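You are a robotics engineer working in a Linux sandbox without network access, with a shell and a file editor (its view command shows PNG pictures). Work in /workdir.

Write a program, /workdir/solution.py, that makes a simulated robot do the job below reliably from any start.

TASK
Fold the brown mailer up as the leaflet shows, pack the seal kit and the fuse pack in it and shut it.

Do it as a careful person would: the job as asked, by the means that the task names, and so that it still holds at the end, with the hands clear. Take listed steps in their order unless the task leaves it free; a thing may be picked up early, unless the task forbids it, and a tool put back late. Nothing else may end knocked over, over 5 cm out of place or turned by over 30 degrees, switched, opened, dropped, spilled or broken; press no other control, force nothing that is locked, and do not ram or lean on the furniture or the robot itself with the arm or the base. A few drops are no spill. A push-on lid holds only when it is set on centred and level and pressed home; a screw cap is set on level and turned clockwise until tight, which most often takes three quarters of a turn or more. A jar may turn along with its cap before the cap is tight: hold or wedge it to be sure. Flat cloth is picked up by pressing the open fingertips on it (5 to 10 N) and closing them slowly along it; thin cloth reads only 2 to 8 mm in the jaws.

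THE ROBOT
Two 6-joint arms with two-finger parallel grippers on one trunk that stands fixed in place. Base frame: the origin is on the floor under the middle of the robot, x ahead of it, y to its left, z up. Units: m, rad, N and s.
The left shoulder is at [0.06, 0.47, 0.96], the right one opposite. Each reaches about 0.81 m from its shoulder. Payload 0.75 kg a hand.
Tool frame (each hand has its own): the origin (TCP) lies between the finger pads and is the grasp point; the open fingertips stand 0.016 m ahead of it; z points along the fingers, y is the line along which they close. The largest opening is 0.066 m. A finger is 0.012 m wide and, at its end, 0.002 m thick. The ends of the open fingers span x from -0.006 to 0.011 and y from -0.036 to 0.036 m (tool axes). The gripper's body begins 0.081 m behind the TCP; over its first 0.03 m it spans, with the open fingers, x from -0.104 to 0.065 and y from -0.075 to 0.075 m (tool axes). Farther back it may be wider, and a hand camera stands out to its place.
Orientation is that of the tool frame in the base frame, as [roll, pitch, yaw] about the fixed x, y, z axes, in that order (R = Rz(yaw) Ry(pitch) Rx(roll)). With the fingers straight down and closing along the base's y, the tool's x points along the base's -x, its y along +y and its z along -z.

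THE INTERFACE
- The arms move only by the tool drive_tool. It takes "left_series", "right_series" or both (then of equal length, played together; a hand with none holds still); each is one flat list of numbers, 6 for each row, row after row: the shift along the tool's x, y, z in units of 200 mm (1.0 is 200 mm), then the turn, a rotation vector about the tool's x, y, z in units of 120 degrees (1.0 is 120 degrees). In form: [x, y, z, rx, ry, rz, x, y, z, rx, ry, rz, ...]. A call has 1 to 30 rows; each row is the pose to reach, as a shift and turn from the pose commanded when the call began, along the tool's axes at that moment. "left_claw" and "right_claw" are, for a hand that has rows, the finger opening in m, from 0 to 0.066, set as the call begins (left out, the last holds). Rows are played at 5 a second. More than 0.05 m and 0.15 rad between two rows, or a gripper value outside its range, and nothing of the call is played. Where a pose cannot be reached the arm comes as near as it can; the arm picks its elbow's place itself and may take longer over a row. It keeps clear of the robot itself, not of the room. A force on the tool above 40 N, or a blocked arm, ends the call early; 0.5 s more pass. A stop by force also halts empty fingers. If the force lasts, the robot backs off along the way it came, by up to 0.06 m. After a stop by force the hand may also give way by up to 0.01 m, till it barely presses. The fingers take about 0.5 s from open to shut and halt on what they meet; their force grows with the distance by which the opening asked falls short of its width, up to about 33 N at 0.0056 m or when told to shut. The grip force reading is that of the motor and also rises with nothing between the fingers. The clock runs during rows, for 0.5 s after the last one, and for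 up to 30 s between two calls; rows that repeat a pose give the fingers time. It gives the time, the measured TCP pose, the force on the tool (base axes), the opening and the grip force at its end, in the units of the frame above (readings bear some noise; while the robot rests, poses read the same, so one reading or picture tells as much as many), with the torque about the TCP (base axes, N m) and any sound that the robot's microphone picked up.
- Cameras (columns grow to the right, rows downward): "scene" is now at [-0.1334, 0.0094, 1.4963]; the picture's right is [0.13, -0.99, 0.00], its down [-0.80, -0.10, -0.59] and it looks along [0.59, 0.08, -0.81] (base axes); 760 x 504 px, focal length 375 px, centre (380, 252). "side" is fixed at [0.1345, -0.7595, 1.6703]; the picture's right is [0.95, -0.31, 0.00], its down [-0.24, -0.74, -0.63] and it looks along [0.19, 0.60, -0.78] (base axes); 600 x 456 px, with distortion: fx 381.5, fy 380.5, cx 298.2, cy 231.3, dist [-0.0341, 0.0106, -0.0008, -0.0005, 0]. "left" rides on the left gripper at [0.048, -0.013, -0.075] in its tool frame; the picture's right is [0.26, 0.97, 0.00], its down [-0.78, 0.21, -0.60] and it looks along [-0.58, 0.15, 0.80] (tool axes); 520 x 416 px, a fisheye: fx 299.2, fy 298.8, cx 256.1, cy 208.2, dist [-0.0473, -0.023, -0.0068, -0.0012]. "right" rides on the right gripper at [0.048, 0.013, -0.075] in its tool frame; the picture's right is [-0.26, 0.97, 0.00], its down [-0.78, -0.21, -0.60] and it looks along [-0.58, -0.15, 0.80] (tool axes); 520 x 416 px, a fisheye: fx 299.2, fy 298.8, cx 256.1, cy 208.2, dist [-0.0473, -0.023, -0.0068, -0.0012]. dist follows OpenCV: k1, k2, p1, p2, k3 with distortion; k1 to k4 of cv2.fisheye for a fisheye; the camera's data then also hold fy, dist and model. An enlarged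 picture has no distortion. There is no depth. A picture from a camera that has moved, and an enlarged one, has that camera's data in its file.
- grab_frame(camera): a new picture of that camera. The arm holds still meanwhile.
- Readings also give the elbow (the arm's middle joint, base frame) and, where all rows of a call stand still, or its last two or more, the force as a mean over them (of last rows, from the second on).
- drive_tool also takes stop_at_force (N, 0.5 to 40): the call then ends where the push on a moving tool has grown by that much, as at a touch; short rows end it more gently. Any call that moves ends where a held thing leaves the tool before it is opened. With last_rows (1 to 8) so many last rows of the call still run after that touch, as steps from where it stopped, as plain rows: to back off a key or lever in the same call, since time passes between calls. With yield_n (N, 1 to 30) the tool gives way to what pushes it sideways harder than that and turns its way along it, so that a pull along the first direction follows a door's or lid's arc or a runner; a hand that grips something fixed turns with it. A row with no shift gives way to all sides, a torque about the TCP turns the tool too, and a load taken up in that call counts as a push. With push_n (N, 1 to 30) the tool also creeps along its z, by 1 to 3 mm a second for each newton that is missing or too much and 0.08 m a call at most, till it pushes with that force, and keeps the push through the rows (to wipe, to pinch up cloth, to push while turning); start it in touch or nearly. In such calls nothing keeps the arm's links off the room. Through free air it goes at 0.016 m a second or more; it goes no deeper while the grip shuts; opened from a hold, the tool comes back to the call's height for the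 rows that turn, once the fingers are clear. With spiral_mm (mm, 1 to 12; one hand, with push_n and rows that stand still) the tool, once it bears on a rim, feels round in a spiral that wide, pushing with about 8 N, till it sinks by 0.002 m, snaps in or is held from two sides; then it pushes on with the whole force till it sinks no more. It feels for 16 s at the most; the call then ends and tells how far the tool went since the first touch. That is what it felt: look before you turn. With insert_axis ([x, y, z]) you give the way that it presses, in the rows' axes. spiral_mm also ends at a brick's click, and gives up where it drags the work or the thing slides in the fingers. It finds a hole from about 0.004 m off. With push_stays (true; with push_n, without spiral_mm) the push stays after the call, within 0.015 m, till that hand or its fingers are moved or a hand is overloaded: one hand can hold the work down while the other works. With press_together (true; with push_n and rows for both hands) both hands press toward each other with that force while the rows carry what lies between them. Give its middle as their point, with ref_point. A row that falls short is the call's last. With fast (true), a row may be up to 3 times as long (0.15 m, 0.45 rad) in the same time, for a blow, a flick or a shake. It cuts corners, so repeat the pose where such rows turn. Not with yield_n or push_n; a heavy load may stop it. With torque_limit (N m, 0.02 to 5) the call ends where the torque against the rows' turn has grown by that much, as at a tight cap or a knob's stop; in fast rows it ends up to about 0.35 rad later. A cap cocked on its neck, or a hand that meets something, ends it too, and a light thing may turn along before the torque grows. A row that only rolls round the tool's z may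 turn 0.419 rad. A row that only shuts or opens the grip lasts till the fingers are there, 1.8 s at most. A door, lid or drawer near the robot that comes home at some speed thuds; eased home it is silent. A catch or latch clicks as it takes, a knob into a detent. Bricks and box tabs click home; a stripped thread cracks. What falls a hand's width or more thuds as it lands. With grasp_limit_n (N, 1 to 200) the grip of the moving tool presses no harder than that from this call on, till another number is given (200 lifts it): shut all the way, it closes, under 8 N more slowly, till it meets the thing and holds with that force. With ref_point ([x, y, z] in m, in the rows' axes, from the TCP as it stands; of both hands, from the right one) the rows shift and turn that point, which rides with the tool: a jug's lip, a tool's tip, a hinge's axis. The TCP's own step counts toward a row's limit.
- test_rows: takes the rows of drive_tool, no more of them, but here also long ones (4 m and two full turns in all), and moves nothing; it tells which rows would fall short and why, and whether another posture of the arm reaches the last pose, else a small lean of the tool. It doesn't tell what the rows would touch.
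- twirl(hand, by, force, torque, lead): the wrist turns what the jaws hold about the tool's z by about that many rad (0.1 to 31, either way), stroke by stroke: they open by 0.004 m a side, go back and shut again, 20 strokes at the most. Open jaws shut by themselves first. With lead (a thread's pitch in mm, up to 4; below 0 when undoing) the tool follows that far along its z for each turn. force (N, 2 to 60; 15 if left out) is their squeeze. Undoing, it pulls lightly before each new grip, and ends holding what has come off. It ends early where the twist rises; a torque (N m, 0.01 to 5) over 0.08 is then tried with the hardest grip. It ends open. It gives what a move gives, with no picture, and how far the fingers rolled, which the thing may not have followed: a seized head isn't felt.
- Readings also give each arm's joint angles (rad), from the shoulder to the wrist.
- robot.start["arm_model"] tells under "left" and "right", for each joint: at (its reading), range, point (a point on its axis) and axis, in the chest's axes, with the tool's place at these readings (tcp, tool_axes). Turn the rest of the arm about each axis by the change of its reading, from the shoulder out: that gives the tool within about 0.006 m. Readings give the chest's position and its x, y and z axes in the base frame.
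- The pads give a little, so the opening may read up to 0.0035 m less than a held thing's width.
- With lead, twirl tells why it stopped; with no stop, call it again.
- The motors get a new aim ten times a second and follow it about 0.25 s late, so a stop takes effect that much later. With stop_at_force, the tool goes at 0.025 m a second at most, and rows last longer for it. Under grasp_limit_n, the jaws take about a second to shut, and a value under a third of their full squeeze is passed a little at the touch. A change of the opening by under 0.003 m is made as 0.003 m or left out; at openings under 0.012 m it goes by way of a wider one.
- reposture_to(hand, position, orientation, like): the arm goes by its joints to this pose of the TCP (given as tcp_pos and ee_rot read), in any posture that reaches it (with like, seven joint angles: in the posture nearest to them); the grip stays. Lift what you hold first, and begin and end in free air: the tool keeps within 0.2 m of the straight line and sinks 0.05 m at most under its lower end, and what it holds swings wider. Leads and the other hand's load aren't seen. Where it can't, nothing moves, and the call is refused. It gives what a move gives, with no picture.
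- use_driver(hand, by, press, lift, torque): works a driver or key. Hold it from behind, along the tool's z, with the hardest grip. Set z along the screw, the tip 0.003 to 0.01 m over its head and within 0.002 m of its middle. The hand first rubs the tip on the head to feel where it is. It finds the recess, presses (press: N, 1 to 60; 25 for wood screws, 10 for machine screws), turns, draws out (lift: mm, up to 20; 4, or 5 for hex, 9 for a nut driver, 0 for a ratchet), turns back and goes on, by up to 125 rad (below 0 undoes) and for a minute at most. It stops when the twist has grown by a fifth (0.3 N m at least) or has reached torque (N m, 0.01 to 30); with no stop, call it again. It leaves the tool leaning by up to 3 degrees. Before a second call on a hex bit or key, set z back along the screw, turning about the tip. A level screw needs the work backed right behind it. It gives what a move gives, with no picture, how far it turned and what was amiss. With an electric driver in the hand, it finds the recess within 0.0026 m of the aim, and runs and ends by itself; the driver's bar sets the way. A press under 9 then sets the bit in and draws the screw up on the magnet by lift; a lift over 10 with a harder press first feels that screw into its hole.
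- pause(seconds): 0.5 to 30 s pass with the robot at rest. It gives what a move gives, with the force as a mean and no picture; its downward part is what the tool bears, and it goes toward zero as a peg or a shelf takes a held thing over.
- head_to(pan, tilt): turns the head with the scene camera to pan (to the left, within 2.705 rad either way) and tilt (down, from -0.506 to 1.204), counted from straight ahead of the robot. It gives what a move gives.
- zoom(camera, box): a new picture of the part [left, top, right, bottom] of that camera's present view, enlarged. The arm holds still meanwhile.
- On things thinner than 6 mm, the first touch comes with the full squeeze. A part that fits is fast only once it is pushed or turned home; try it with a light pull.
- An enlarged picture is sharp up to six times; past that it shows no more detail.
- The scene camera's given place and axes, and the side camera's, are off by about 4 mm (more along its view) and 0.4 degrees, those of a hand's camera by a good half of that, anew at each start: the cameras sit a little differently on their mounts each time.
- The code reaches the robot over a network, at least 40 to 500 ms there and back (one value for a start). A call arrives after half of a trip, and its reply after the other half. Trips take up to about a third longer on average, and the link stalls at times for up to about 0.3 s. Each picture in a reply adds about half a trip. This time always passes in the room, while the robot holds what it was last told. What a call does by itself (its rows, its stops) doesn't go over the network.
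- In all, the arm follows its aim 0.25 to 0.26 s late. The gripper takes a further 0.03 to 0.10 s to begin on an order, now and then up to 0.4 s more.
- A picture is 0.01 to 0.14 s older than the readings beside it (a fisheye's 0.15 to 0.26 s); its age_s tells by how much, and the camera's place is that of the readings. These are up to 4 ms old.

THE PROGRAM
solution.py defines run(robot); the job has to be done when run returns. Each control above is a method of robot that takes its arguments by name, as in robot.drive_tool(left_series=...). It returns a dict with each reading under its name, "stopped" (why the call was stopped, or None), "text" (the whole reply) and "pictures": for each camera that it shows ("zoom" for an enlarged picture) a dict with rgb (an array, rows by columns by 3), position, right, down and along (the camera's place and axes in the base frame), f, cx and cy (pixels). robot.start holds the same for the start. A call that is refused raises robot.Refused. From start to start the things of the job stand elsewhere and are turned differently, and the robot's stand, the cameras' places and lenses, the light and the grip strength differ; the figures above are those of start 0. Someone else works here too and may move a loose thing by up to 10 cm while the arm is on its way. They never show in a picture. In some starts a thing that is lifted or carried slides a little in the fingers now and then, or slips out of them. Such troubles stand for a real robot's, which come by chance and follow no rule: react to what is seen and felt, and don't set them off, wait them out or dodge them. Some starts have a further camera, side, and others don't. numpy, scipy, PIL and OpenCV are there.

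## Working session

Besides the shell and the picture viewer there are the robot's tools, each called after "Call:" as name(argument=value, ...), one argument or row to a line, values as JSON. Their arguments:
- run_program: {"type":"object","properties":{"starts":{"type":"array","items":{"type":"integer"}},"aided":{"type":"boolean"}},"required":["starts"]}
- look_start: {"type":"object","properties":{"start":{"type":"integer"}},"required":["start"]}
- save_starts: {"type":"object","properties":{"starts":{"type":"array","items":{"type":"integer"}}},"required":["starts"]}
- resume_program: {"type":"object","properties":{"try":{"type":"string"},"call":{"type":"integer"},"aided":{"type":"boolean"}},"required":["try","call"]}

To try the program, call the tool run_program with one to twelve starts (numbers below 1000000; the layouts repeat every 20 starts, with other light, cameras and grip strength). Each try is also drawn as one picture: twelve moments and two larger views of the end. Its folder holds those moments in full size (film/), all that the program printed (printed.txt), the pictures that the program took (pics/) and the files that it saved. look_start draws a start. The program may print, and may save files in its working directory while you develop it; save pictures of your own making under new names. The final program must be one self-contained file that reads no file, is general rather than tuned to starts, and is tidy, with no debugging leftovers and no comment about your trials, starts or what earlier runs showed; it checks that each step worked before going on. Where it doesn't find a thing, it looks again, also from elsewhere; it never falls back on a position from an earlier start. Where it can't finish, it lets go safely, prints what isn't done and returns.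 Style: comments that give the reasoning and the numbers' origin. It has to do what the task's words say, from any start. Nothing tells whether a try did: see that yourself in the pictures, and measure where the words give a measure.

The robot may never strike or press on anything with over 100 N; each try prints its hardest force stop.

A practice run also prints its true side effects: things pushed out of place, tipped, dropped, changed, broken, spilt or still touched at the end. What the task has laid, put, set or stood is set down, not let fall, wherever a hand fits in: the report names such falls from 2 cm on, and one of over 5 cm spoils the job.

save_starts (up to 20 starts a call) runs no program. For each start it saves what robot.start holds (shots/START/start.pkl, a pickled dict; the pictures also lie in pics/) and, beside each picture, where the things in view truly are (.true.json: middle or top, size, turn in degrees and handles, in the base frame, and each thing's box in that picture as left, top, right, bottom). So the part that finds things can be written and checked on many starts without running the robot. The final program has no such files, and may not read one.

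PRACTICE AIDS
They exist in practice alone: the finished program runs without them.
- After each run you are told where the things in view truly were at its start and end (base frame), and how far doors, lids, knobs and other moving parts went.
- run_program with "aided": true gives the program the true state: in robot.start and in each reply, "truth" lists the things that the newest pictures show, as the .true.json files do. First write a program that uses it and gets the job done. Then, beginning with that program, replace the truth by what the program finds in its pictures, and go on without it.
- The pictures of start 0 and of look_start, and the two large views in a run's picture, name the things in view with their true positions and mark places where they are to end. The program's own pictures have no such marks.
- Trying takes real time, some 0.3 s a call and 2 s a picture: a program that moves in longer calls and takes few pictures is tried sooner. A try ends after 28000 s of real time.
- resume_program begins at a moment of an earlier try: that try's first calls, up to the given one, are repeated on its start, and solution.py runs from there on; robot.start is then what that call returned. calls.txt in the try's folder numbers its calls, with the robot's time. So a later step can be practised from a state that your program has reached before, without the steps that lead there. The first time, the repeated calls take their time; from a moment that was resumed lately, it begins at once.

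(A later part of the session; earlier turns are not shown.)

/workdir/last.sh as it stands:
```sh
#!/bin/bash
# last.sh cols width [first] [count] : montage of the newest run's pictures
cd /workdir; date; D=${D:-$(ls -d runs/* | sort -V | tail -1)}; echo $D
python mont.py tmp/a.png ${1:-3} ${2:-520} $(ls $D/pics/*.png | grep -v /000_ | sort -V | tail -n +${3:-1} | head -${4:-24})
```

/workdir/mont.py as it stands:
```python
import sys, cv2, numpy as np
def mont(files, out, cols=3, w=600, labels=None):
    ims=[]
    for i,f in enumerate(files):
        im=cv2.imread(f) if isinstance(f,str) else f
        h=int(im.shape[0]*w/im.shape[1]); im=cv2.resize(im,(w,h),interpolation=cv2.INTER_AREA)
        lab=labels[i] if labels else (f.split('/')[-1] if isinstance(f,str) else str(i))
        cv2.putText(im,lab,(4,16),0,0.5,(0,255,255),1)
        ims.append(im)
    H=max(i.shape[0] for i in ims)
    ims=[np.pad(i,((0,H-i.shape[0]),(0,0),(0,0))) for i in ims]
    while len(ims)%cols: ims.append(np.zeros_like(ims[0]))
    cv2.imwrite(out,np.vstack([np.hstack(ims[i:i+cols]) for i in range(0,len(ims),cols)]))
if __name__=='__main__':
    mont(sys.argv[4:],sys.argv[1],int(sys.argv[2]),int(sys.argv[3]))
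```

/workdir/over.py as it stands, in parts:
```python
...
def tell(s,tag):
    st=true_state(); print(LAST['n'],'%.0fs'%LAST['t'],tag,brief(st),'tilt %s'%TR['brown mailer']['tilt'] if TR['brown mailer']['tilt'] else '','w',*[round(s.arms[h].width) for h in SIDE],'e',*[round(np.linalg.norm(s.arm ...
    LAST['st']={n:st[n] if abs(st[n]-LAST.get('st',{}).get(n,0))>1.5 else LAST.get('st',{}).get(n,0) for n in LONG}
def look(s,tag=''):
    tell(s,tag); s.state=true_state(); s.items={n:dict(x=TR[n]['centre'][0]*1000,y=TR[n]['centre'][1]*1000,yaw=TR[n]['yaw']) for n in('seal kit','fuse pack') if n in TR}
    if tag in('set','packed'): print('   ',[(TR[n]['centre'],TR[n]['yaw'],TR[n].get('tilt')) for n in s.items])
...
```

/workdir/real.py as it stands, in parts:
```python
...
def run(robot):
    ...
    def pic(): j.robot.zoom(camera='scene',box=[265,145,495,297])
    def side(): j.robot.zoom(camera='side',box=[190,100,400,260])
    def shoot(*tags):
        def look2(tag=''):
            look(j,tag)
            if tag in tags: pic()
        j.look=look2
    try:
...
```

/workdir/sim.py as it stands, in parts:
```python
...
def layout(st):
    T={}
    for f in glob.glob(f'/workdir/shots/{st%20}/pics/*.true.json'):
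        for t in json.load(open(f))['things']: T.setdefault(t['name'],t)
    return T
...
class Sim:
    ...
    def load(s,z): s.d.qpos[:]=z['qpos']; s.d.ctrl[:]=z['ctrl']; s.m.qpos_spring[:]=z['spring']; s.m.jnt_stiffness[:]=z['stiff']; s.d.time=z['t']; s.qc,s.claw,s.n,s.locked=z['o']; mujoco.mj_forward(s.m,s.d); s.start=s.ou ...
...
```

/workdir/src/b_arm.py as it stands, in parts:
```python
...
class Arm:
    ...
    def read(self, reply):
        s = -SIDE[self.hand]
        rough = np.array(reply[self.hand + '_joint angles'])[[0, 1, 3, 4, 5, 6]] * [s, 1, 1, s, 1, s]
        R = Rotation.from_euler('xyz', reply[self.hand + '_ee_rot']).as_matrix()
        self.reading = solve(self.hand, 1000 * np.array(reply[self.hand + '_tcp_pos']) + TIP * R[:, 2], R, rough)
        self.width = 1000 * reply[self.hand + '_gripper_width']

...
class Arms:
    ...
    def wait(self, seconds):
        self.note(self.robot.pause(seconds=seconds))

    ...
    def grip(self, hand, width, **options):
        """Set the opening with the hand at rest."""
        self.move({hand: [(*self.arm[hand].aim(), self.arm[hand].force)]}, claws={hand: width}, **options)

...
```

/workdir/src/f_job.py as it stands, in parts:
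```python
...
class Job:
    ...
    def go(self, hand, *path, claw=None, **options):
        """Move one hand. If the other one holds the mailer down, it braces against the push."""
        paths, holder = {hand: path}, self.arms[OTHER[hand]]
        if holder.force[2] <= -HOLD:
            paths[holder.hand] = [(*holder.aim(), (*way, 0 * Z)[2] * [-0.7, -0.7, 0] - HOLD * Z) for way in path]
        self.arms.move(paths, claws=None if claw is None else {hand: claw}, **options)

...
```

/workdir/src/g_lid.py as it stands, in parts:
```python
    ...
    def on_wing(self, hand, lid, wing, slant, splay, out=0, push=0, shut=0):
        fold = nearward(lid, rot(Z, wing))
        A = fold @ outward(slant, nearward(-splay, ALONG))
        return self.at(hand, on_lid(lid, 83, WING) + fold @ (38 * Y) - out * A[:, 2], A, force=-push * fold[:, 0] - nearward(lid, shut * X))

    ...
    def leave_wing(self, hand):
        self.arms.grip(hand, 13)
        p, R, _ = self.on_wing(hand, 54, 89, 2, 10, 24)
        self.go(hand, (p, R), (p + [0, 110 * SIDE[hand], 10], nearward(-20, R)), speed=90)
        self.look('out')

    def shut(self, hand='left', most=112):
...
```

Call:
resume_program(
  try="050_start6",
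  call=212,
  aided=true,
)

```text
start 6: the program ran to its end; ended at 470 s after 7 calls; force stops 1, the hardest at 40 N; side effects: spares mailer right dust is still touched; spares mailer left dust is still touched; picture: runs/052_start6/film.png
truly, at the start (base frame, m): brown mailer middle [0.343, -0.005, 0.741], turned -83.0 degrees; seal kit middle [0.539, 0.279, 0.749], turned 55.0 degrees; brown mailer inside top [0.347, -0.004, 0.743], turned -83.0 degrees; fuse pack middle [0.5, -0.23, 0.749], turned -88.0 degrees; brown mailer left outer wall middle [0.327, 0.124, 0.741], turned to -0.0 degrees (shut 90.0, open 0.0); brown mailer left wall top middle [0.323, 0.159, 0.741], turned to 0.0 degrees (shut 90.0, open 0.0); brown mailer left inner wall middle [0.318, 0.193, 0.741], turned to 0.0 degrees (shut 90.0, open 0.0); brown mailer left back ear middle [0.416, 0.126, 0.741], turned to 0.0 degrees (shut 90.0, open 0.0); brown mailer left front ear middle [0.239, 0.104, 0.741], turned to -0.0 degrees (shut 90.0, open 0.0); brown mailer back wall middle [0.433, 0.006, 0.741], turned to -0.0 degrees (shut 90.0, open 0.0); brown mailer front wall middle [0.253, -0.016, 0.741], turned to 0.0 degrees (shut 90.0, open 0.0); brown mailer left lid wing middle [0.508, 0.127, 0.741], turned to 0.0 degrees (shut 90.0, open 0.0); brown mailer lid middle [0.521, 0.017, 0.741], turned to -0.0 degrees (shut 90.0, open 0.0); brown mailer right outer wall middle [0.359, -0.134, 0.741], turned to -0.0 degrees (shut 90.0, open 0.0); brown mailer right back ear middle [0.446, -0.114, 0.741], turned to 0.0 degrees (shut 90.0, open 0.0); brown mailer right front ear middle [0.269, -0.136, 0.741], turned to -0.0 degrees (shut 90.0, open 0.0)
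truly, at the end (base frame, m): brown mailer middle [0.363, 0.072, 0.762], turned -82.0 degrees; seal kit middle [0.349, 0.063, 0.77], turned 99.0 degrees; brown mailer inside top [0.367, 0.072, 0.764], turned -82.0 degrees; fuse pack middle [0.348, 0.063, 0.789], turned -80.0 degrees; brown mailer left lid wing middle [0.337, 0.148, 0.864], turned to 87.0 degrees (shut 90.0, open 0.0); brown mailer right lid wing middle [0.362, -0.026, 0.848], turned to 87.1 degrees (shut 90.0, open 0.0); brown mailer left wall top middle [0.338, 0.158, 0.833], turned to 80.3 degrees (shut 90.0, open 0.0); brown mailer right wall top middle [0.365, -0.03, 0.815], turned to 79.4 degrees (shut 90.0, open 0.0); brown mailer left inner wall middle [0.344, 0.158, 0.803], turned to 98.9 degrees (shut 90.0, open 0.0); brown mailer left outer wall middle [0.343, 0.165, 0.802], turned to 89.6 degrees (shut 90.0, open 0.0); brown mailer right front ear middle [0.339, -0.03, 0.777], turned to 89.5 degrees (shut 90.0, open 0.0); brown mailer right inner wall middle [0.37, -0.022, 0.786], turned to 99.9 degrees (shut 90.0, open 0.0); brown mailer right outer wall middle [0.372, -0.029, 0.784], turned to 89.6 degrees (shut 90.0, open 0.0); brown mailer lid middle [0.366, 0.062, 0.873], turned to 36.0 degrees (shut 90.0, open 0.0); brown mailer tuck flap middle [0.304, 0.047, 0.93], turned to -1.3 degrees (shut 90.0, open 0.0); brown mailer front wall middle [0.3, 0.06, 0.781], turned to 89.4 degrees (shut 90.0, open 0.0)
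truly, parts that move: brown mailer left outer wall turns from 90 (shut) to 0 (open) degrees: -0 at the start, -0 to 89.6 on the way, 89.6 at the end; brown mailer left wall top turns from 90 (shut) to 0 (open) degrees: 0 at the start, 0 to 80.3 on the way, 80.3 at the end; brown mailer left inner wall turns from 90 (shut) to 0 (open) degrees: 0 at the start, 0 to 98.9 on the way, 98.9 at the end; brown mailer left back ear turns from 90 (shut) to 0 (open) degrees: 0 at the start, 0 to 89.5 on the way, 89.5 at the end; brown mailer left front ear turns from 90 (shut) to 0 (open) degrees: -0 at the start, -0 to -0 on the way, -0 at the end; brown mailer back wall turns from 90 (shut) to 0 (open) degrees: -0 at the start, -0 to -0 on the way, -0 at the end; brown mailer front wall turns from 90 (shut) to 0 (open) degrees: 0 at the start, 0 to 89.4 on the way, 89.4 at the end; brown mailer left lid wing turns from 90 (shut) to 0 (open) degrees: 0 at the start, -1 to 94.8 on the way, 87 at the end
0 451s begin 411 1 -0.3 | front=89 back=89 lid=-23 lbe=90 lo=90 lt=80 li=99 rfe=90 rbe=90 ro=90 rt=80 ri=100  w 60 56 e 0 0
3 458s pinched 411 1 -0.3 | lid=-20 tilt 1 w 3 2 e 1 3
4 462s folded 407 0 -0.3 | lid=-1 lw=95 rw=96  w 5 5 e 5 2
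5 466s in 408 2 -1.2 | lid=48 lw=90 rw=88  w 3 3 e 3 5
STOP 7 stopped in row 10 (left hand): the force on the tool passed its limit at 40 N (the reading
FAILED stopped in row 10 (left hand): the force on the tool passed its limit at 40 N (the readings are from after the stop); the commanded pose is now the measured one
```

```bash
cd /workdir && ls runs/052_start6/film | tail -4; tail -3 runs/052_start6/calls.txt | cut -c1-200; python mont.py tmp/a.png 2 760 $(ls runs/052_start6/film/*.png | tail -2)
```

```text
08_470s.png
09_470s.png
10_470s.png
11_470s.png
217 465.8 s drive_tool
218 467.0 s drive_tool
219 469.8 s drive_tool
```

View /workdir/runs/052_start6/film.png

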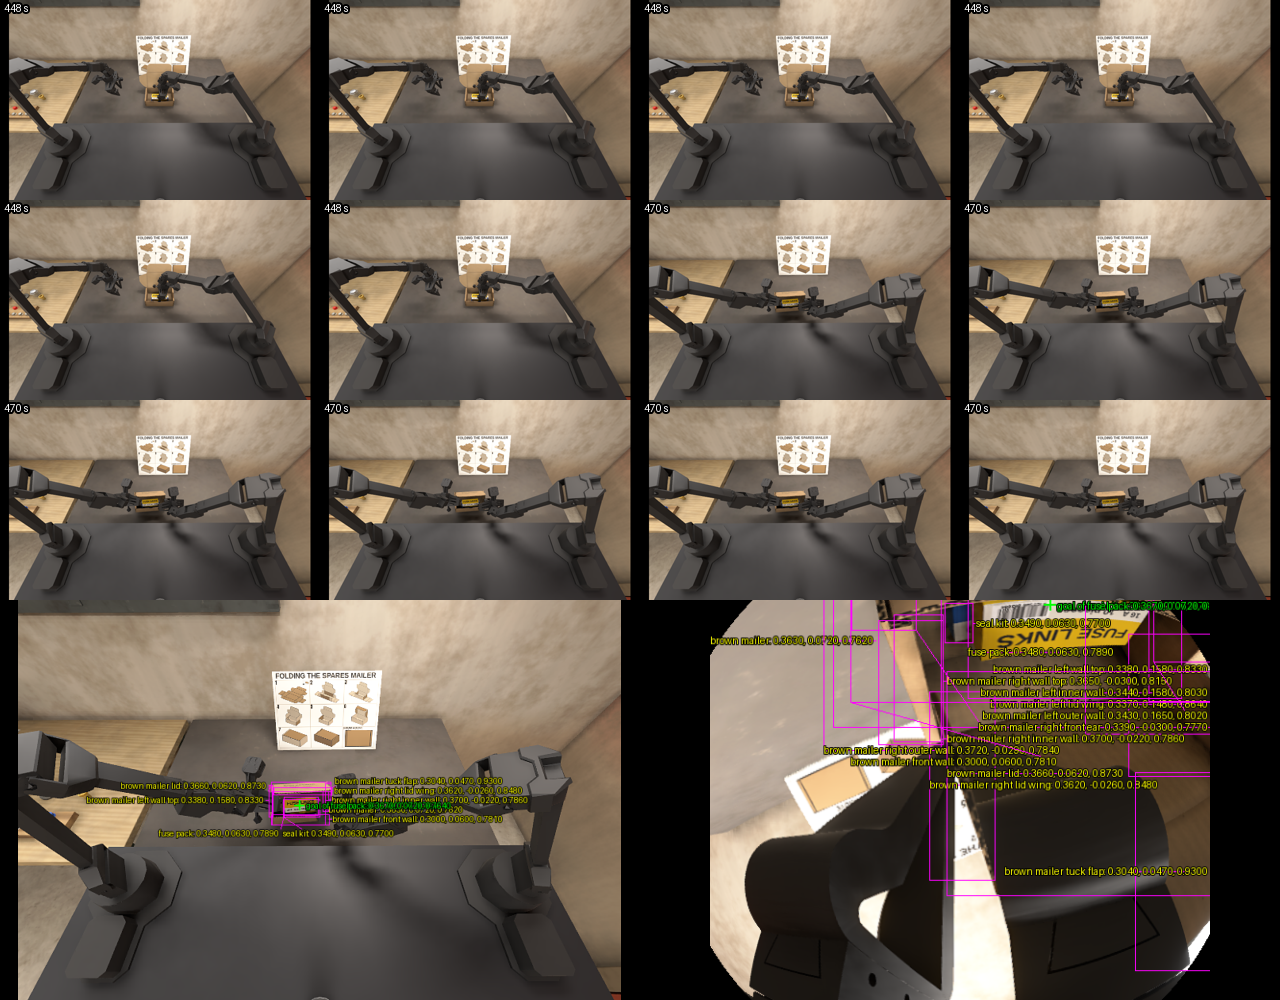

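```bash
cd /workdir && python - <<'E'
s=open('src/g_lid.py').read()
s=s.replace("""        self.arms.grip(hand, 13)
        p, R, _ = self.on_wing(hand, 54, 89, 2, 10, 24)
        self.go(hand, (p, R), (p + [0, 110""","""        self.arms.grip(hand, 26)
        self.tell('opened')
        p, R, _ = self.on_wing(hand, 54, 89, 2, 5, 40)
        self.go(hand, (p, R), speed=60)
        self.tell('drawn')
        self.go(hand, (p + [0, 110""")
open('src/g_lid.py','w').write(s)
E
cat > tmp/x.py <<'E'
shoot('out','pinched','near','entered','let','shut')
j.shut()
j.arms.wait(10); side(); j.look('end')
E
sed -i 's/            look(j,tag)\n            if tag in tags: pic()//' real.py; python - <<'E'
s=open('/workdir/real.py').read()
s=s.replace("            look(j,tag)\n            if tag in tags: pic()","            if tag in tags: pic()\n            look(j,tag)")
open('/workdir/real.py','w').write(s)
E
python real.py stay=052:5 tmp/x.py
```

```text
resume at call 217 (less trailing pictures)
```

Call:
resume_program(
  try="052_start6",
  call=217,
  aided=true,
)

```text
start 6: the program ran to its end; ended at 531 s after 29 calls; force stops 0; side effects: none; picture: runs/053_start6/film.png
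truly, at the start (base frame, m): brown mailer middle [0.343, -0.005, 0.741], turned -83.0 degrees; seal kit middle [0.539, 0.279, 0.749], turned 55.0 degrees; brown mailer inside top [0.347, -0.004, 0.743], turned -83.0 degrees; fuse pack middle [0.5, -0.23, 0.749], turned -88.0 degrees; brown mailer left outer wall middle [0.327, 0.124, 0.741], turned to -0.0 degrees (shut 90.0, open 0.0); brown mailer left wall top middle [0.323, 0.159, 0.741], turned to 0.0 degrees (shut 90.0, open 0.0); brown mailer left inner wall middle [0.318, 0.193, 0.741], turned to 0.0 degrees (shut 90.0, open 0.0); brown mailer left back ear middle [0.416, 0.126, 0.741], turned to 0.0 degrees (shut 90.0, open 0.0); brown mailer left front ear middle [0.239, 0.104, 0.741], turned to -0.0 degrees (shut 90.0, open 0.0); brown mailer back wall middle [0.433, 0.006, 0.741], turned to -0.0 degrees (shut 90.0, open 0.0); brown mailer front wall middle [0.253, -0.016, 0.741], turned to 0.0 degrees (shut 90.0, open 0.0); brown mailer left lid wing middle [0.508, 0.127, 0.741], turned to 0.0 degrees (shut 90.0, open 0.0); brown mailer lid middle [0.521, 0.017, 0.741], turned to -0.0 degrees (shut 90.0, open 0.0); brown mailer right outer wall middle [0.359, -0.134, 0.741], turned to -0.0 degrees (shut 90.0, open 0.0); brown mailer right back ear middle [0.446, -0.114, 0.741], turned to 0.0 degrees (shut 90.0, open 0.0); brown mailer right front ear middle [0.269, -0.136, 0.741], turned to -0.0 degrees (shut 90.0, open 0.0)
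truly, at the end (base frame, m): brown mailer middle [0.399, -0.032, 0.741], turned -79.0 degrees; brown mailer right wall top middle [0.418, -0.125, 0.805], turned to 79.6 degrees (shut 90.0, open 0.0); brown mailer right outer wall middle [0.418, -0.128, 0.773], turned to 89.7 degrees (shut 90.0, open 0.0); brown mailer left wall top middle [0.381, 0.062, 0.805], turned to 81.2 degrees (shut 90.0, open 0.0); brown mailer right inner wall middle [0.417, -0.121, 0.775], turned to 99.7 degrees (shut 90.0, open 0.0); brown mailer right lid wing middle [0.417, -0.117, 0.779], turned to 89.1 degrees (shut 90.0, open 0.0); brown mailer left outer wall middle [0.381, 0.065, 0.773], turned to 89.6 degrees (shut 90.0, open 0.0); brown mailer right front ear middle [0.385, -0.131, 0.772], turned to 89.6 degrees (shut 90.0, open 0.0); brown mailer left inner wall middle [0.382, 0.058, 0.775], turned to 98.1 degrees (shut 90.0, open 0.0); brown mailer left lid wing middle [0.384, 0.054, 0.779], turned to 89.0 degrees (shut 90.0, open 0.0); brown mailer lid middle [0.4, -0.031, 0.802], turned to 91.5 degrees (shut 90.0, open 0.0); brown mailer back wall middle [0.457, -0.02, 0.773], turned to 90.8 degrees (shut 90.0, open 0.0); brown mailer tuck flap middle [0.344, -0.042, 0.772], turned to 88.1 degrees (shut 90.0, open 0.0); brown mailer front wall middle [0.341, -0.043, 0.773], turned to 89.2 degrees (shut 90.0, open 0.0); leaflet middle [0.767, -0.032, 0.873], turned -90.0 degrees
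truly, parts that move: brown mailer left outer wall turns from 90 (shut) to 0 (open) degrees: -0 at the start, -0 to 89.7 on the way, 89.6 at the end; brown mailer left wall top turns from 90 (shut) to 0 (open) degrees: 0 at the start, 0 to 81.3 on the way, 81.2 at the end; brown mailer left inner wall turns from 90 (shut) to 0 (open) degrees: 0 at the start, 0 to 98.9 on the way, 98.1 at the end; brown mailer left back ear turns from 90 (shut) to 0 (open) degrees: 0 at the start, 0 to 89.5 on the way, 89.5 at the end; brown mailer left front ear turns from 90 (shut) to 0 (open) degrees: -0 at the start, -0 to 89.5 on the way, 89.5 at the end; brown mailer back wall turns from 90 (shut) to 0 (open) degrees: -0 at the start, -0 to 91.2 on the way, 90.8 at the end; brown mailer front wall turns from 90 (shut) to 0 (open) degrees: 0 at the start, 0 to 89.6 on the way, 89.2 at the end; brown mailer left lid wing turns from 90 (shut) to 0 (open) degrees: 0 at the start, -1 to 94.8 on the way, 89 at the end
0 466s begin 408 2 -1.2 | front=89 back=89 lid=48 lbe=90 lw=90 lo=90 lt=80 li=99 rfe=90 rbe=90 rw=88 ro=90 rt=80 ri=100  w 3 3 e 0 0
2 468s opened 394 9 7.3 | lw=88 rw=90 tilt 3 w 26 2 e 1 5
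3 470s drawn 394 9 7.3 |  tilt 3 w 26 2 e 1 5
5 472s out 394 9 7.6 |  tilt 3 w 26 2 e 1 5
8 478s pinched 393 10 7.6 | lfe=90 tilt 3 w 2 2 e 2 5
9 480s opened 390 4 10.5 | lid=42 tuck=4 rw=88  w 2 26 e 1 5
10 481s drawn 390 4 10.5 |   w 2 26 e 1 2
12 484s out 390 3 10.9 |   w 2 26 e 1 4
13 488s held 389 3 10.8 | back=91  w 2 0 e 1 3
14 493s over 397 -6 8.0 | lid=55 tuck=100 tilt 4 w 3 0 e 2 5
16 494s near 400 -17 7.5 | lid=60 tuck=102 tilt 2 w 2 0 e 6 8
18 496s entered 401 -26 9.5 | lid=75  w 2 0 e 7 9
22 502s let 400 -32 10.5 | tuck=99  w 12 0 e 1 6
25 517s pressed 400 -32 10.9 | lid=92 tuck=88  w 0 0 e 5 2
27 520s shut 399 -32 10.9 |   w 0 0 e 1 2
29 531s end 399 -32 10.9 |   w 0 0 e 1 2
```

```bash
cd /workdir && ./last.sh 3 520 2 6
```

```text
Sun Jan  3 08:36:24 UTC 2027
runs/053_start6
```

View /workdir/tmp/a.png

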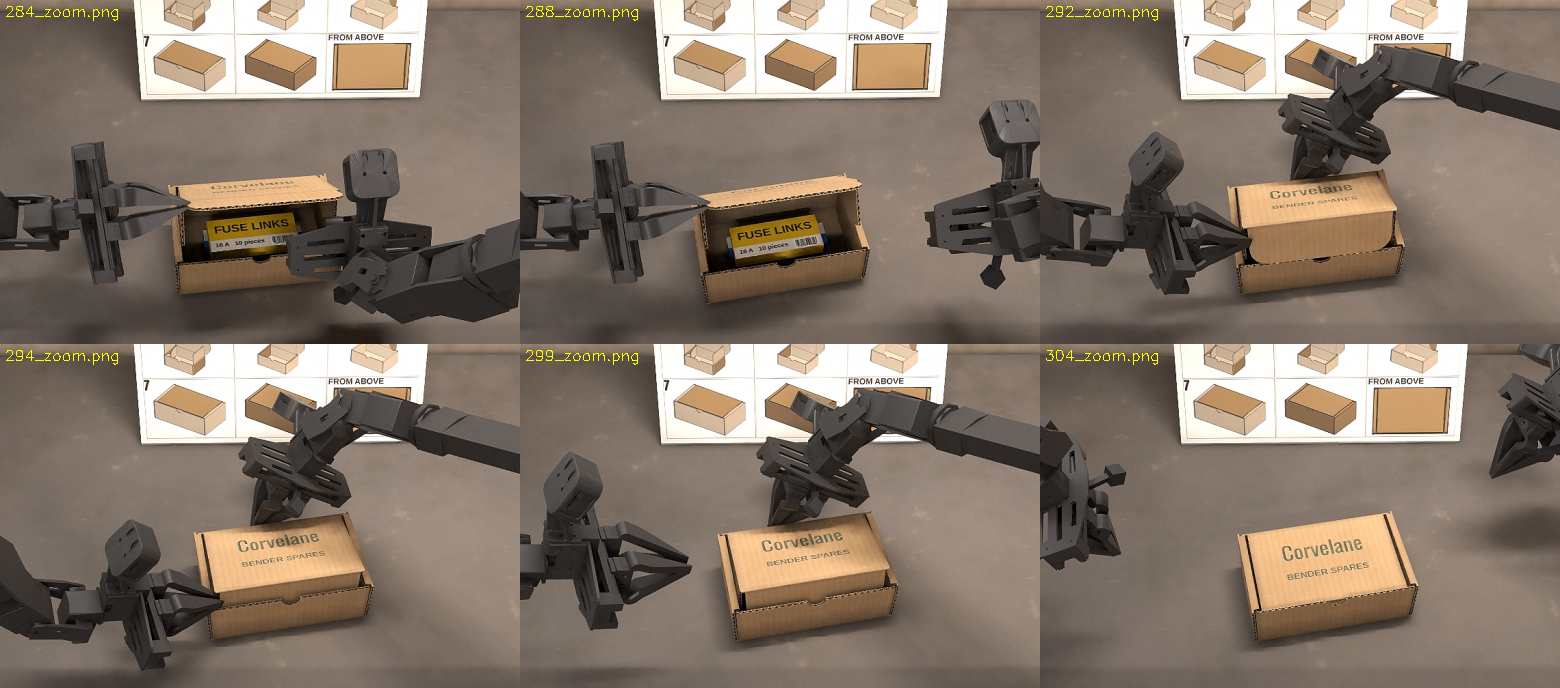

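```bash
cd /workdir && python mont.py tmp/b.png 2 600 $(ls runs/053_start6/pics/*.png | sort -V | tail -2)
mkdir -p bak && cp -r src bak/src_053
```

```text
(no output)
```

View /workdir/tmp/b.png

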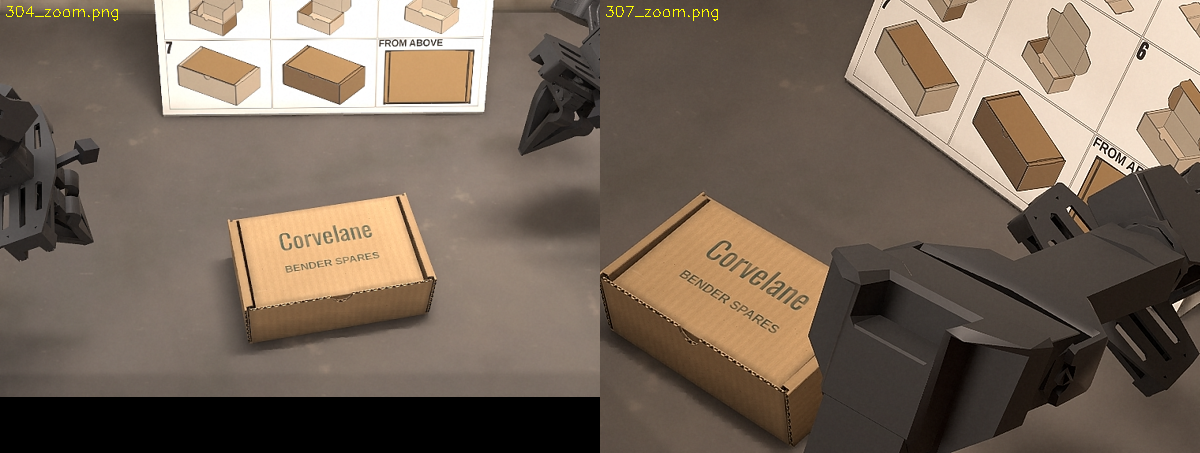

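```bash
cd /workdir && python - <<'E'
import cv2,numpy as np
ims=[cv2.resize(cv2.imread(f'shots/{i}/pics/000_scene.png')[110:370,150:610],None,fx=.7,fy=.7,interpolation=cv2.INTER_AREA) for i in range(20)]
for i,m in enumerate(ims): cv2.putText(m,str(i),(3,14),0,.5,(0,255,255))
cv2.imwrite('tmp/a.png',np.vstack([np.hstack(ims[i:i+5]) for i in range(0,20,5)]))
E
cat dev.py fit0.py err.py; cat runs/053_start6/pics/284_zoom.json; cat shots/3/pics/000_left.json; nproc
```

```text
import numpy as np, cv2, json, pickle, glob
from scipy.spatial.transform import Rotation as Rot
from mont import mont
def load(path):
    path=path.replace('.png','').replace('.json','')
    p=json.load(open(path+'.json')); p['rgb']=cv2.imread(path+'.png')[:,:,::-1].copy(); return p
def project(p,P):
    P=np.asarray(P,float); d=P-np.array(p['position'])
    x=d@np.array(p['right']); y=d@np.array(p['down']); z=d@np.array(p['along'])
    m=p.get('model'); f=p['f']; fy=p.get('fy',f)
    if m=='fisheye':
        r=np.hypot(x,y)+1e-12; th=np.arctan2(r,z); k=p['dist']; t2=th*th
        td=th*(1+t2*(k[0]+t2*(k[1]+t2*(k[2]+t2*k[3])))); td=np.where(th>1.25,9,td); a=x/r*td; b=y/r*td
    else:
        a=x/z; b=y/z
        if m=='radial':
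            k1,k2,p1,p2,k3=p['dist']; r2=a*a+b*b; g=1+r2*(k1+r2*(k2+r2*k3))
            a,b=a*g+2*p1*a*b+p2*(r2+2*a*a), b*g+p1*(r2+2*b*b)+2*p2*a*b
    return np.stack([p['cx']+f*a,p['cy']+fy*b],-1)
def ray(p,uv):
    uv=np.asarray(uv,float).reshape(-1,1,2); f=p['f']; K=np.array([[f,0,p['cx']],[0,p.get('fy',f),p['cy']],[0,0,1]])
    m=p.get('model')
    if m=='fisheye': n=cv2.fisheye.undistortPoints(uv,K,np.array(p['dist']))
    else: n=cv2.undistortPoints(uv,K,np.array(p.get('dist',[0,0,0,0,0]),float))
    n=n.reshape(-1,2)
    d=n[:,:1]*np.array(p['right'])+n[:,1:]*np.array(p['down'])+np.array(p['along'])
    return d/np.linalg.norm(d,axis=1,keepdims=True)
def onz(p,uv,z):
    d=ray(p,uv); o=np.array(p['position']); return o+d*((z-o[2])/d[:,2:])
def rect(p,x0,x1,y0,y1,z,res,c=(0,0),yaw=0):
    X,Y=np.meshgrid(np.arange(x1,x0,-res),np.arange(y1,y0,-res),indexing='ij')
    cs,sn=np.cos(yaw),np.sin(yaw)
    P=np.stack([c[0]+cs*X-sn*Y,c[1]+sn*X+cs*Y,np.full_like(X,z)],-1)
    uv=project(p,P).astype(np.float32)
    return cv2.remap(p['rgb'],uv[...,0],uv[...,1],cv2.INTER_LINEAR)
def grid(im,x1,y1,res,step=0.05):
    im=im.copy(); H,W=im.shape[:2]
    for x in np.arange(np.floor(x1/step)*step,x1-H*res,-step):
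        r=int(round((x1-x)/res)); cv2.line(im,(0,r),(W,r),(0,255,0),1); cv2.putText(im,'%.2f'%x,(0,r-2),0,0.4,(0,255,255))
    for y in np.arange(np.floor(y1/step)*step,y1-W*res,-step):
        c=int(round((y1-y)/res)); cv2.line(im,(c,0),(c,H),(0,255,0),1); cv2.putText(im,'%.2f'%y,(c+2,10),0,0.4,(0,255,255))
    return im
def save(f,im): cv2.imwrite(f,im[:,:,::-1] if im.ndim==3 else im)
from dev import *; from kin import *
np.set_printoptions(suppress=True,linewidth=200,precision=1)
H=[(-111.5,0),(-114.5,7.5),(-122,10.5),(-122,95),(-120,95),(-117.5,125),(-104,150),(-66,150),(-62,146),None,(-60.5,150),(-60.5,161.3),(-56.5,161.3),(-53.5,229),(-42,229),None,(-19,229),(19,229),None,(42,229),(53.5,229),(56.5,161.3),(60.5,161.3),(60.5,150),None,(62,146),(66,150),(104,150),(117.5,125),(119,105),None,(130,106),(138,115),(148,124),(160,133),(173,140.5),(211,140.5),(229.5,87),(236.5,87),(236.5,81.5),(270.5,81.5),(279,80),(286,75),(291,68),(292.5,59.5),(292.5,0),None,(18.5,89),(18.5,93.5),None,(20,93.5),(41,93.5),None,(41,89),(20,89),None,(-41,93.5),(-20,93.5),None,(-20,89),(-41,89)]
PT=[];NM=[];slot=False
for a,b in zip(H,H[1:]):
    if a is None or b is None: continue
    a=np.array(a,float);b=np.array(b,float);L=np.linalg.norm(b-a);n=int(round(L/4))
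    if L<5: continue
    t=(b-a)/L; nn=np.array([-t[1],t[0]])
    if 88<a[1]<94 and abs(a[0])<50: nn=-nn
    for k in range(n):
        p=a+(b-a)*(k+.5)/n
        for s in(1,-1): PT.append([p[0],s*p[1],3]);NM.append([nn[0],s*nn[1],0])
PT=np.array(PT)/1000;NM=np.array(NM)
def fit(pic,f,x,sig,widths=(25,15,8,5,3,3)):
    g=cv2.GaussianBlur(pic['rgb'].astype(np.float32).mean(2),(0,0),0.8); x=np.array(x,float);x0=x.copy()
    for w in widths:
        uv=project(pic,f(x,PT)); T=np.cross(NM,[0,0,1]); t=project(pic,f(x,PT+T*1e-3))-uv; o=project(pic,f(x,PT+NM*1e-3))-uv
        n=np.c_[-t[:,1],t[:,0]]; n/=np.linalg.norm(n,axis=1)[:,None]+1e-9; n*=np.sign((n*o).sum(1))[:,None]
        s=np.arange(-w-1,w+1.01,0.5); S=(uv[:,None]+n[:,None]*s[None,:,None]-0.5).astype(np.float32)
        pr=cv2.remap(g,S[...,0],S[...,1],cv2.INTER_LINEAR,borderMode=cv2.BORDER_REPLICATE); d=pr[:,:-2]-pr[:,2:]
        k=np.clip(d.argmax(1),1,d.shape[1]-2); i=np.arange(len(k)); a,b,c=d[i,k-1],d[i,k],d[i,k+1]
        off=s[1:-1][k]+0.25*np.clip((a-c)/(a-2*b+c-1e-6),-2,2)
        Hh,W=g.shape; ok=(b>12)&(uv[:,0]>5)&(uv[:,1]>5)&(uv[:,0]<W-5)&(uv[:,1]<Hh-5)
        if pic.get('model')=='fisheye': ok&=np.hypot(uv[:,0]-pic['cx'],uv[:,1]-pic['cy'])<265
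        tg=uv+n*off[:,None]
        for it in range(5):
            res=lambda x:((project(pic,f(x,PT[ok]))-tg[ok])*n[ok]).sum(1)
            r=res(x); J=np.array([(res(x+e*1e-5)-r)/1e-5 for e in np.eye(len(x))]).T
            wt=1/(1+(r/max(0.7,w/5))**2)**(1 if it<2 else 2); x-=np.linalg.solve(J.T@(J*wt[:,None])+np.diag(1/sig**2),J.T@(wt*r)+(x-x0)/sig**2)
    return x,(np.abs(r)<1).sum(),ok.sum(),np.median(np.abs(r))
if __name__=='__main__':
 out={}
 for st in (6,14):
  D=pickle.load(open(f'runs/008_start{st}/log.pkl','rb'))
  T={t['name']:t for t in json.load(open(f'shots/{st}/pics/000_scene.true.json'))['things']}; m=T['brown mailer']; d=np.array(T['brown mailer left inner wall']['centre'])-m['centre']; psi=np.arctan2(-d[0],d[1])
  x0=[*m['centre'][:2],psi]; W=lambda x,P:P@Rz(x[2]).T+[x[0],x[1],0.74]
  x,*z=fit(D['zoom'],W,x0,np.array([.1,.1,.1])); print(st,'scene',(x-x0)*[1000,1000,57.3],z)
  for l in D['log']:
    if l['pic'] is None: continue
    h=l['h'];r=l['r']; Rm=Rot.from_euler('xyz',r[h+'_ee_rot']).as_matrix(); pm=r[h+'_tcp_pos']+0.016*Rm[:,2]
    f=lambda x,P:(W(x0,P)-pm-x[:3])@Rot.from_rotvec(x[3:]).as_matrix()+pm
    x,*z=fit(l['pic'],f,np.zeros(6),np.array([.01]*3+[.1]*3),(40,30,20,12,8,5,3,3)); q=ik(h,pm,Rm,joints(r,h)); J=fk(h,q,True)[2]
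    out.setdefault((st,h),[]).append((q,x,z))
    print(h[0],'dp',x[:3]*1000,'dr',x[3:]*57.3,'dq',np.linalg.solve(J,x)*1000,'q',q,z[0],z[1],'%.2f'%z[2])
 pickle.dump(out,open('tmp/err.pkl','wb'))
from dev import *; from kin import *
np.set_printoptions(suppress=True,linewidth=200,precision=1)
out=pickle.load(open('tmp/err.pkl','rb'))
for (st,h),L in out.items():
  for mode in ('off','flex','lash'):
    X=[];Y=[]
    for q,x,z in L:
        if z[2]>0.26: continue
        p,R,J,A,O=fk(h,q,True); C=np.zeros((6,6)); C[:3,:3]=R; C[3:,3:]=R
        c=p+R@[0.048,-0.013*SIDE[h],-0.091]; C[:3,3:]=np.cross(R.T,p-c).T
        g=-np.cross(A,O[3]+0.1*R[:,2]-0.015*R[:,0]-O)[:,2]
        M=np.zeros((6,3)); M[0,0]=M[1,1]=1; M[5,2]=1; M[:3,2]=np.cross([0,0,1],p-[0.33,0,0])
        X.append(np.c_[J,C,J*(g*10*np.array([0,.2,.3,1,1,1]) if mode=='flex' else np.tanh(g/0.005))*(mode!='off'),M]);Y.append(x)
    X=np.array(X);Y=np.array(Y); w=np.array([1/0.0007]*3+[1/0.004]*3)
    sig=np.array([0.02]*6+[0.003]*3+[0.005]*3+[0.01]*6+[0.0005,0.0005,0.003])
    Xw=(X*w[:,None]).reshape(-1,X.shape[2]); c=np.linalg.solve(Xw.T@Xw+np.diag(1/sig**2),Xw.T@(Y*w).ravel()); r=Y-X@c
    print(st,h,mode,'off',c[:6]*1000,'cam',c[6:12]*1000,'g',c[12:18]*1000,'rms',r.std(0)*1000)
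{"position": [-0.1337, 0.0001, 1.4952], "right": [0.0005, -1.0, 0.0], "down": [-0.814, -0.0005, -0.5808], "along": [0.5808, 0.0003, -0.814], "f": 1041.9, "cx": 380.0, "cy": 354.4, "age_s": 0.037}{"position": [0.2929, 0.229, 1.0695], "right": [-0.2523, 0.9676, 0.0115], "down": [0.7811, 0.1966, 0.5926], "along": [0.5711, 0.1585, -0.8054], "f": 299.2, "cx": 256.1, "cy": 208.2, "fy": 298.8, "dist": [-0.0473, -0.023, -0.0068, -0.0012], "model": "fisheye", "age_s": 0.19}2
```

View /workdir/tmp/a.png

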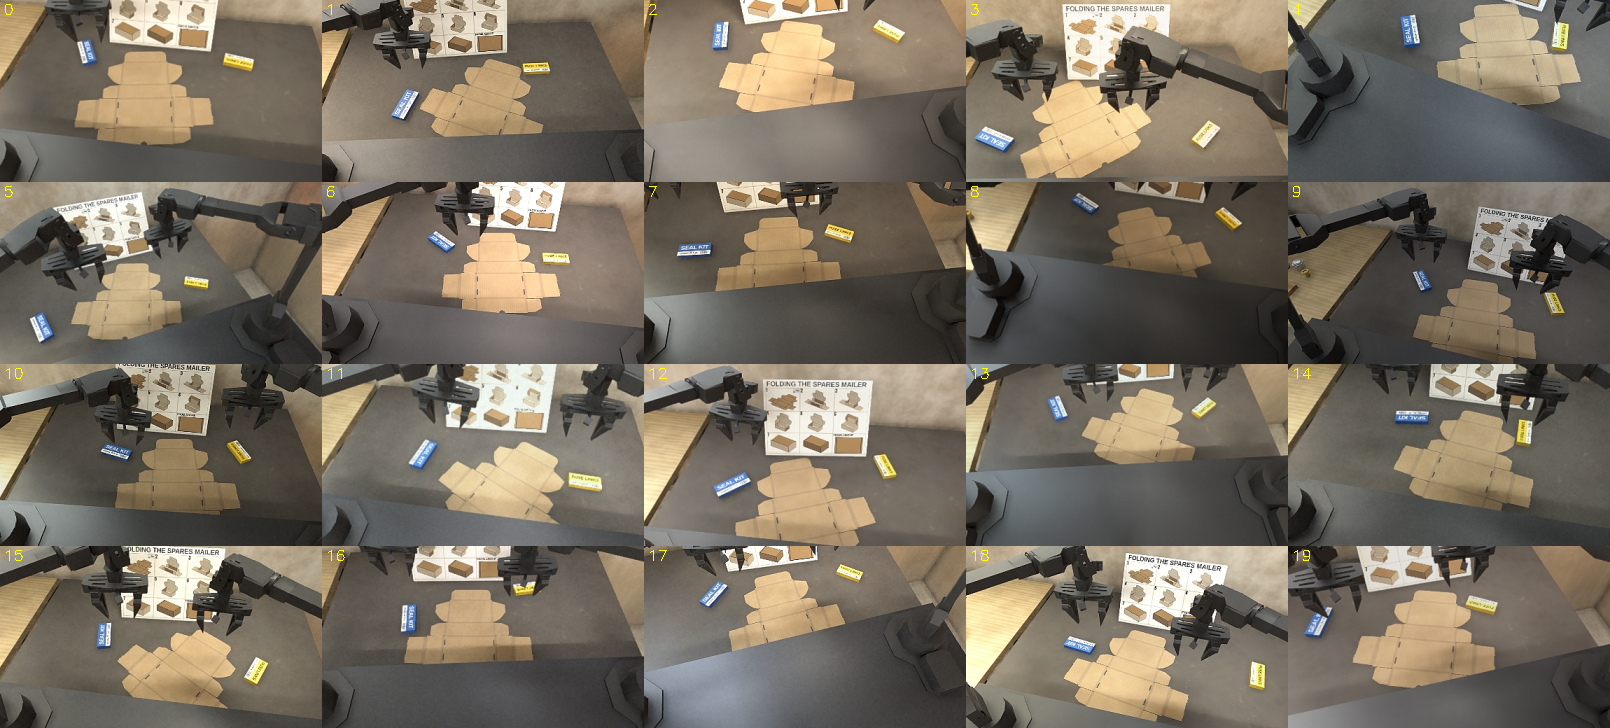

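```bash
cd /workdir && cat > tmp/q.py <<'E'
from sim import *
for st in range(20):
    T=layout(st); m=T['brown mailer']; r=pickle.load(open(f'shots/{st}/start.pkl','rb')); c=r['pictures']['scene']
    f=lambda t,a=0:'%4.0f %4.0f %4.0f'%(t['centre'][0]*1000,t['centre'][1]*1000,t['yaw']+a)
    print('%2d'%st,f(m,90),'|',f(T['seal kit']),'|',f(T['fuse pack']),'|',f(T['leaflet']) if 'leaflet' in T else '','f%.0f'%c['f'],np.round(np.array(c['position'])*1000),np.round(np.array(r['left_tcp_pos'])*1000),np.round(np.array(r['right_tcp_pos'])*1000),T['seal kit']['size'][0],m['size'][0])
E
python -c "exec(open('tmp/q.py').read())"; sed -n '/def raise_back/,/def raise_front/p' tmp/f_job_v1.py
```

```text
 0  342  127    8 |  592  402 -153 |  615 -200   79 |  f375 [-133.    9. 1496.] [ 375.  268. 1034.] [ 377. -641.  933.] 0.125 0.196
 1  298   -2  -24 |  359  281  -19 |  522 -251  -89 |  715   77  -87 f328 [-135.   -2. 1493.] [364. 203. 973.] [ 329. -714. 1061.] 0.125 0.196
 2  313    0  -19 |  562  228   -3 |  493 -415   44 |  f356 [-143.   -9. 1486.] [ 348.  691. 1021.] [ 367. -198. 1019.] 0.125 0.196
 3  366  125   30 |  358  451   67 |  369 -286  -44 |  f362 [-1.280e+02 -1.000e+00  1.503e+03] [340. 243. 994.] [ 287.  -24. 1012.] 0.125 0.196
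 4  330   10   26 |  354  376   33 |  530 -116 -173 |  f370 [-151.   23. 1482.] [ 365.  256. 1030.] [ 341.  -88. 1017.] 0.125 0.196
 5  340  -38  -19 |  382  306 -161 |  386 -385   60 |  f288 [-134.  -26. 1501.] [ 282.   63. 1063.] [ 352. -224. 1025.] 0.125 0.196
 6  343   -5    7 |  539  279   55 |  500 -230  -88 |  f315 [-137.    8. 1492.] [ 335.  112. 1038.] [ 330. -713. 1060.] 0.125 0.196
 7  255   46   -3 |  406  366  -92 |  429 -212 -117 |  f318 [-144.   -7. 1485.] [472. 368. 970.] [343. -80. 985.] 0.125 0.196
 8  254  -29   24 |  517  317   60 |  529 -331   45 |  f293 [-149.    9. 1481.] [ 338.  100. 1046.] [ 315. -160. 1071.] 0.125 0.196
 9  305   26    3 |  524  311 -143 |  540 -284 -165 |  f310 [-129.   20. 1505.] [ 382.  233. 1033.] [ 335. -110. 1035.] 0.125 0.196
10  287  -30    4 |  477  238 -106 |  519 -291   26 |  f319 [-132.    5. 1497.] [324. 140. 999.] [ 365. -202. 1047.] 0.125 0.196
11  266   10  -28 |  430  320  166 |  390 -283  -93 |  f354 [-133.   10. 1497.] [ 315.  161. 1054.] [ 373. -185. 1004.] 0.125 0.196
12  288   45   19 |  411  334  -50 |  569 -243 -163 |  699   44  -85 f356 [-128.    8. 1504.] [404. 248. 999.] [ 353. -682.  977.] 0.125 0.196
13  322  -71  -24 |  513  271   22 |  477 -379  128 |  f304 [-144.   -4. 1485.] [344.  77. 984.] [ 339. -244. 1017.] 0.125 0.196
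14  329   47   -8 |  545  277   99 |  546 -152   -3 |  f374 [-136.   13. 1494.] [441. 261. 977.] [ 342.  -82. 1021.] 0.125 0.196
15  281   30  -33 |  475  332   13 |  377 -275  151 |  f335 [-131.   10. 1499.] [ 305.  178. 1066.] [343. -78. 995.] 0.125 0.196
16  274   38   -2 |  419  271 -175 |  560 -213   98 |  f331 [-140.   -3. 1489.] [415. 237. 995.] [ 327. -132.  985.] 0.125 0.196
17  266  -59    1 |  507  209  -45 |  466 -397 -132 |  f297 [-149.  -16. 1482.] [ 342.   85. 1027.] [ 379. -231.  998.] 0.125 0.196
18  326  144   -9 |  476  375   82 |  485 -337  172 |  f339 [-130.   18. 1504.] [ 338.  245. 1054.] [346. -60. 972.] 0.125 0.196
19  330  -55  -20 |  551  283  -20 |  490 -304   56 |  f379 [-138.  -17. 1493.] [ 329.  126. 1022.] [ 374. -183. 1007.] 0.125 0.196
    def raise_back(self, hand='left'):
        holder = OTHER[hand]
        self.hold_down(holder, -20, 40, outward(10, SLANT))
        self.lift_wall('back')
        self.go(hand, self.fork(hand, 'back', 62, THICK, -12, 48, 1))
        self.arms.grip(hand, 0)
        self.look('pinched')
        self.go(holder, *self.withdraw(holder, up=40), self.at(holder, (-45, 330, 90), nearward(35), state=WORK_PLACE), swing=[2], speed=200)
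        self.go(hand, self.fork(hand, 'back', 62, THICK, -12, 48), self.fork(hand, 'back', 62, THICK, -12, 48, state=WORK_PLACE), speed=70)
        self.look('moved')
        self.hold_down(holder, -48, -25, nearward(35))
        self.overfold('back')
        self.go(holder, *self.withdraw(holder, back=30, up=30))
        self.look('back')

    def raise_front(self, hand='left'):
```

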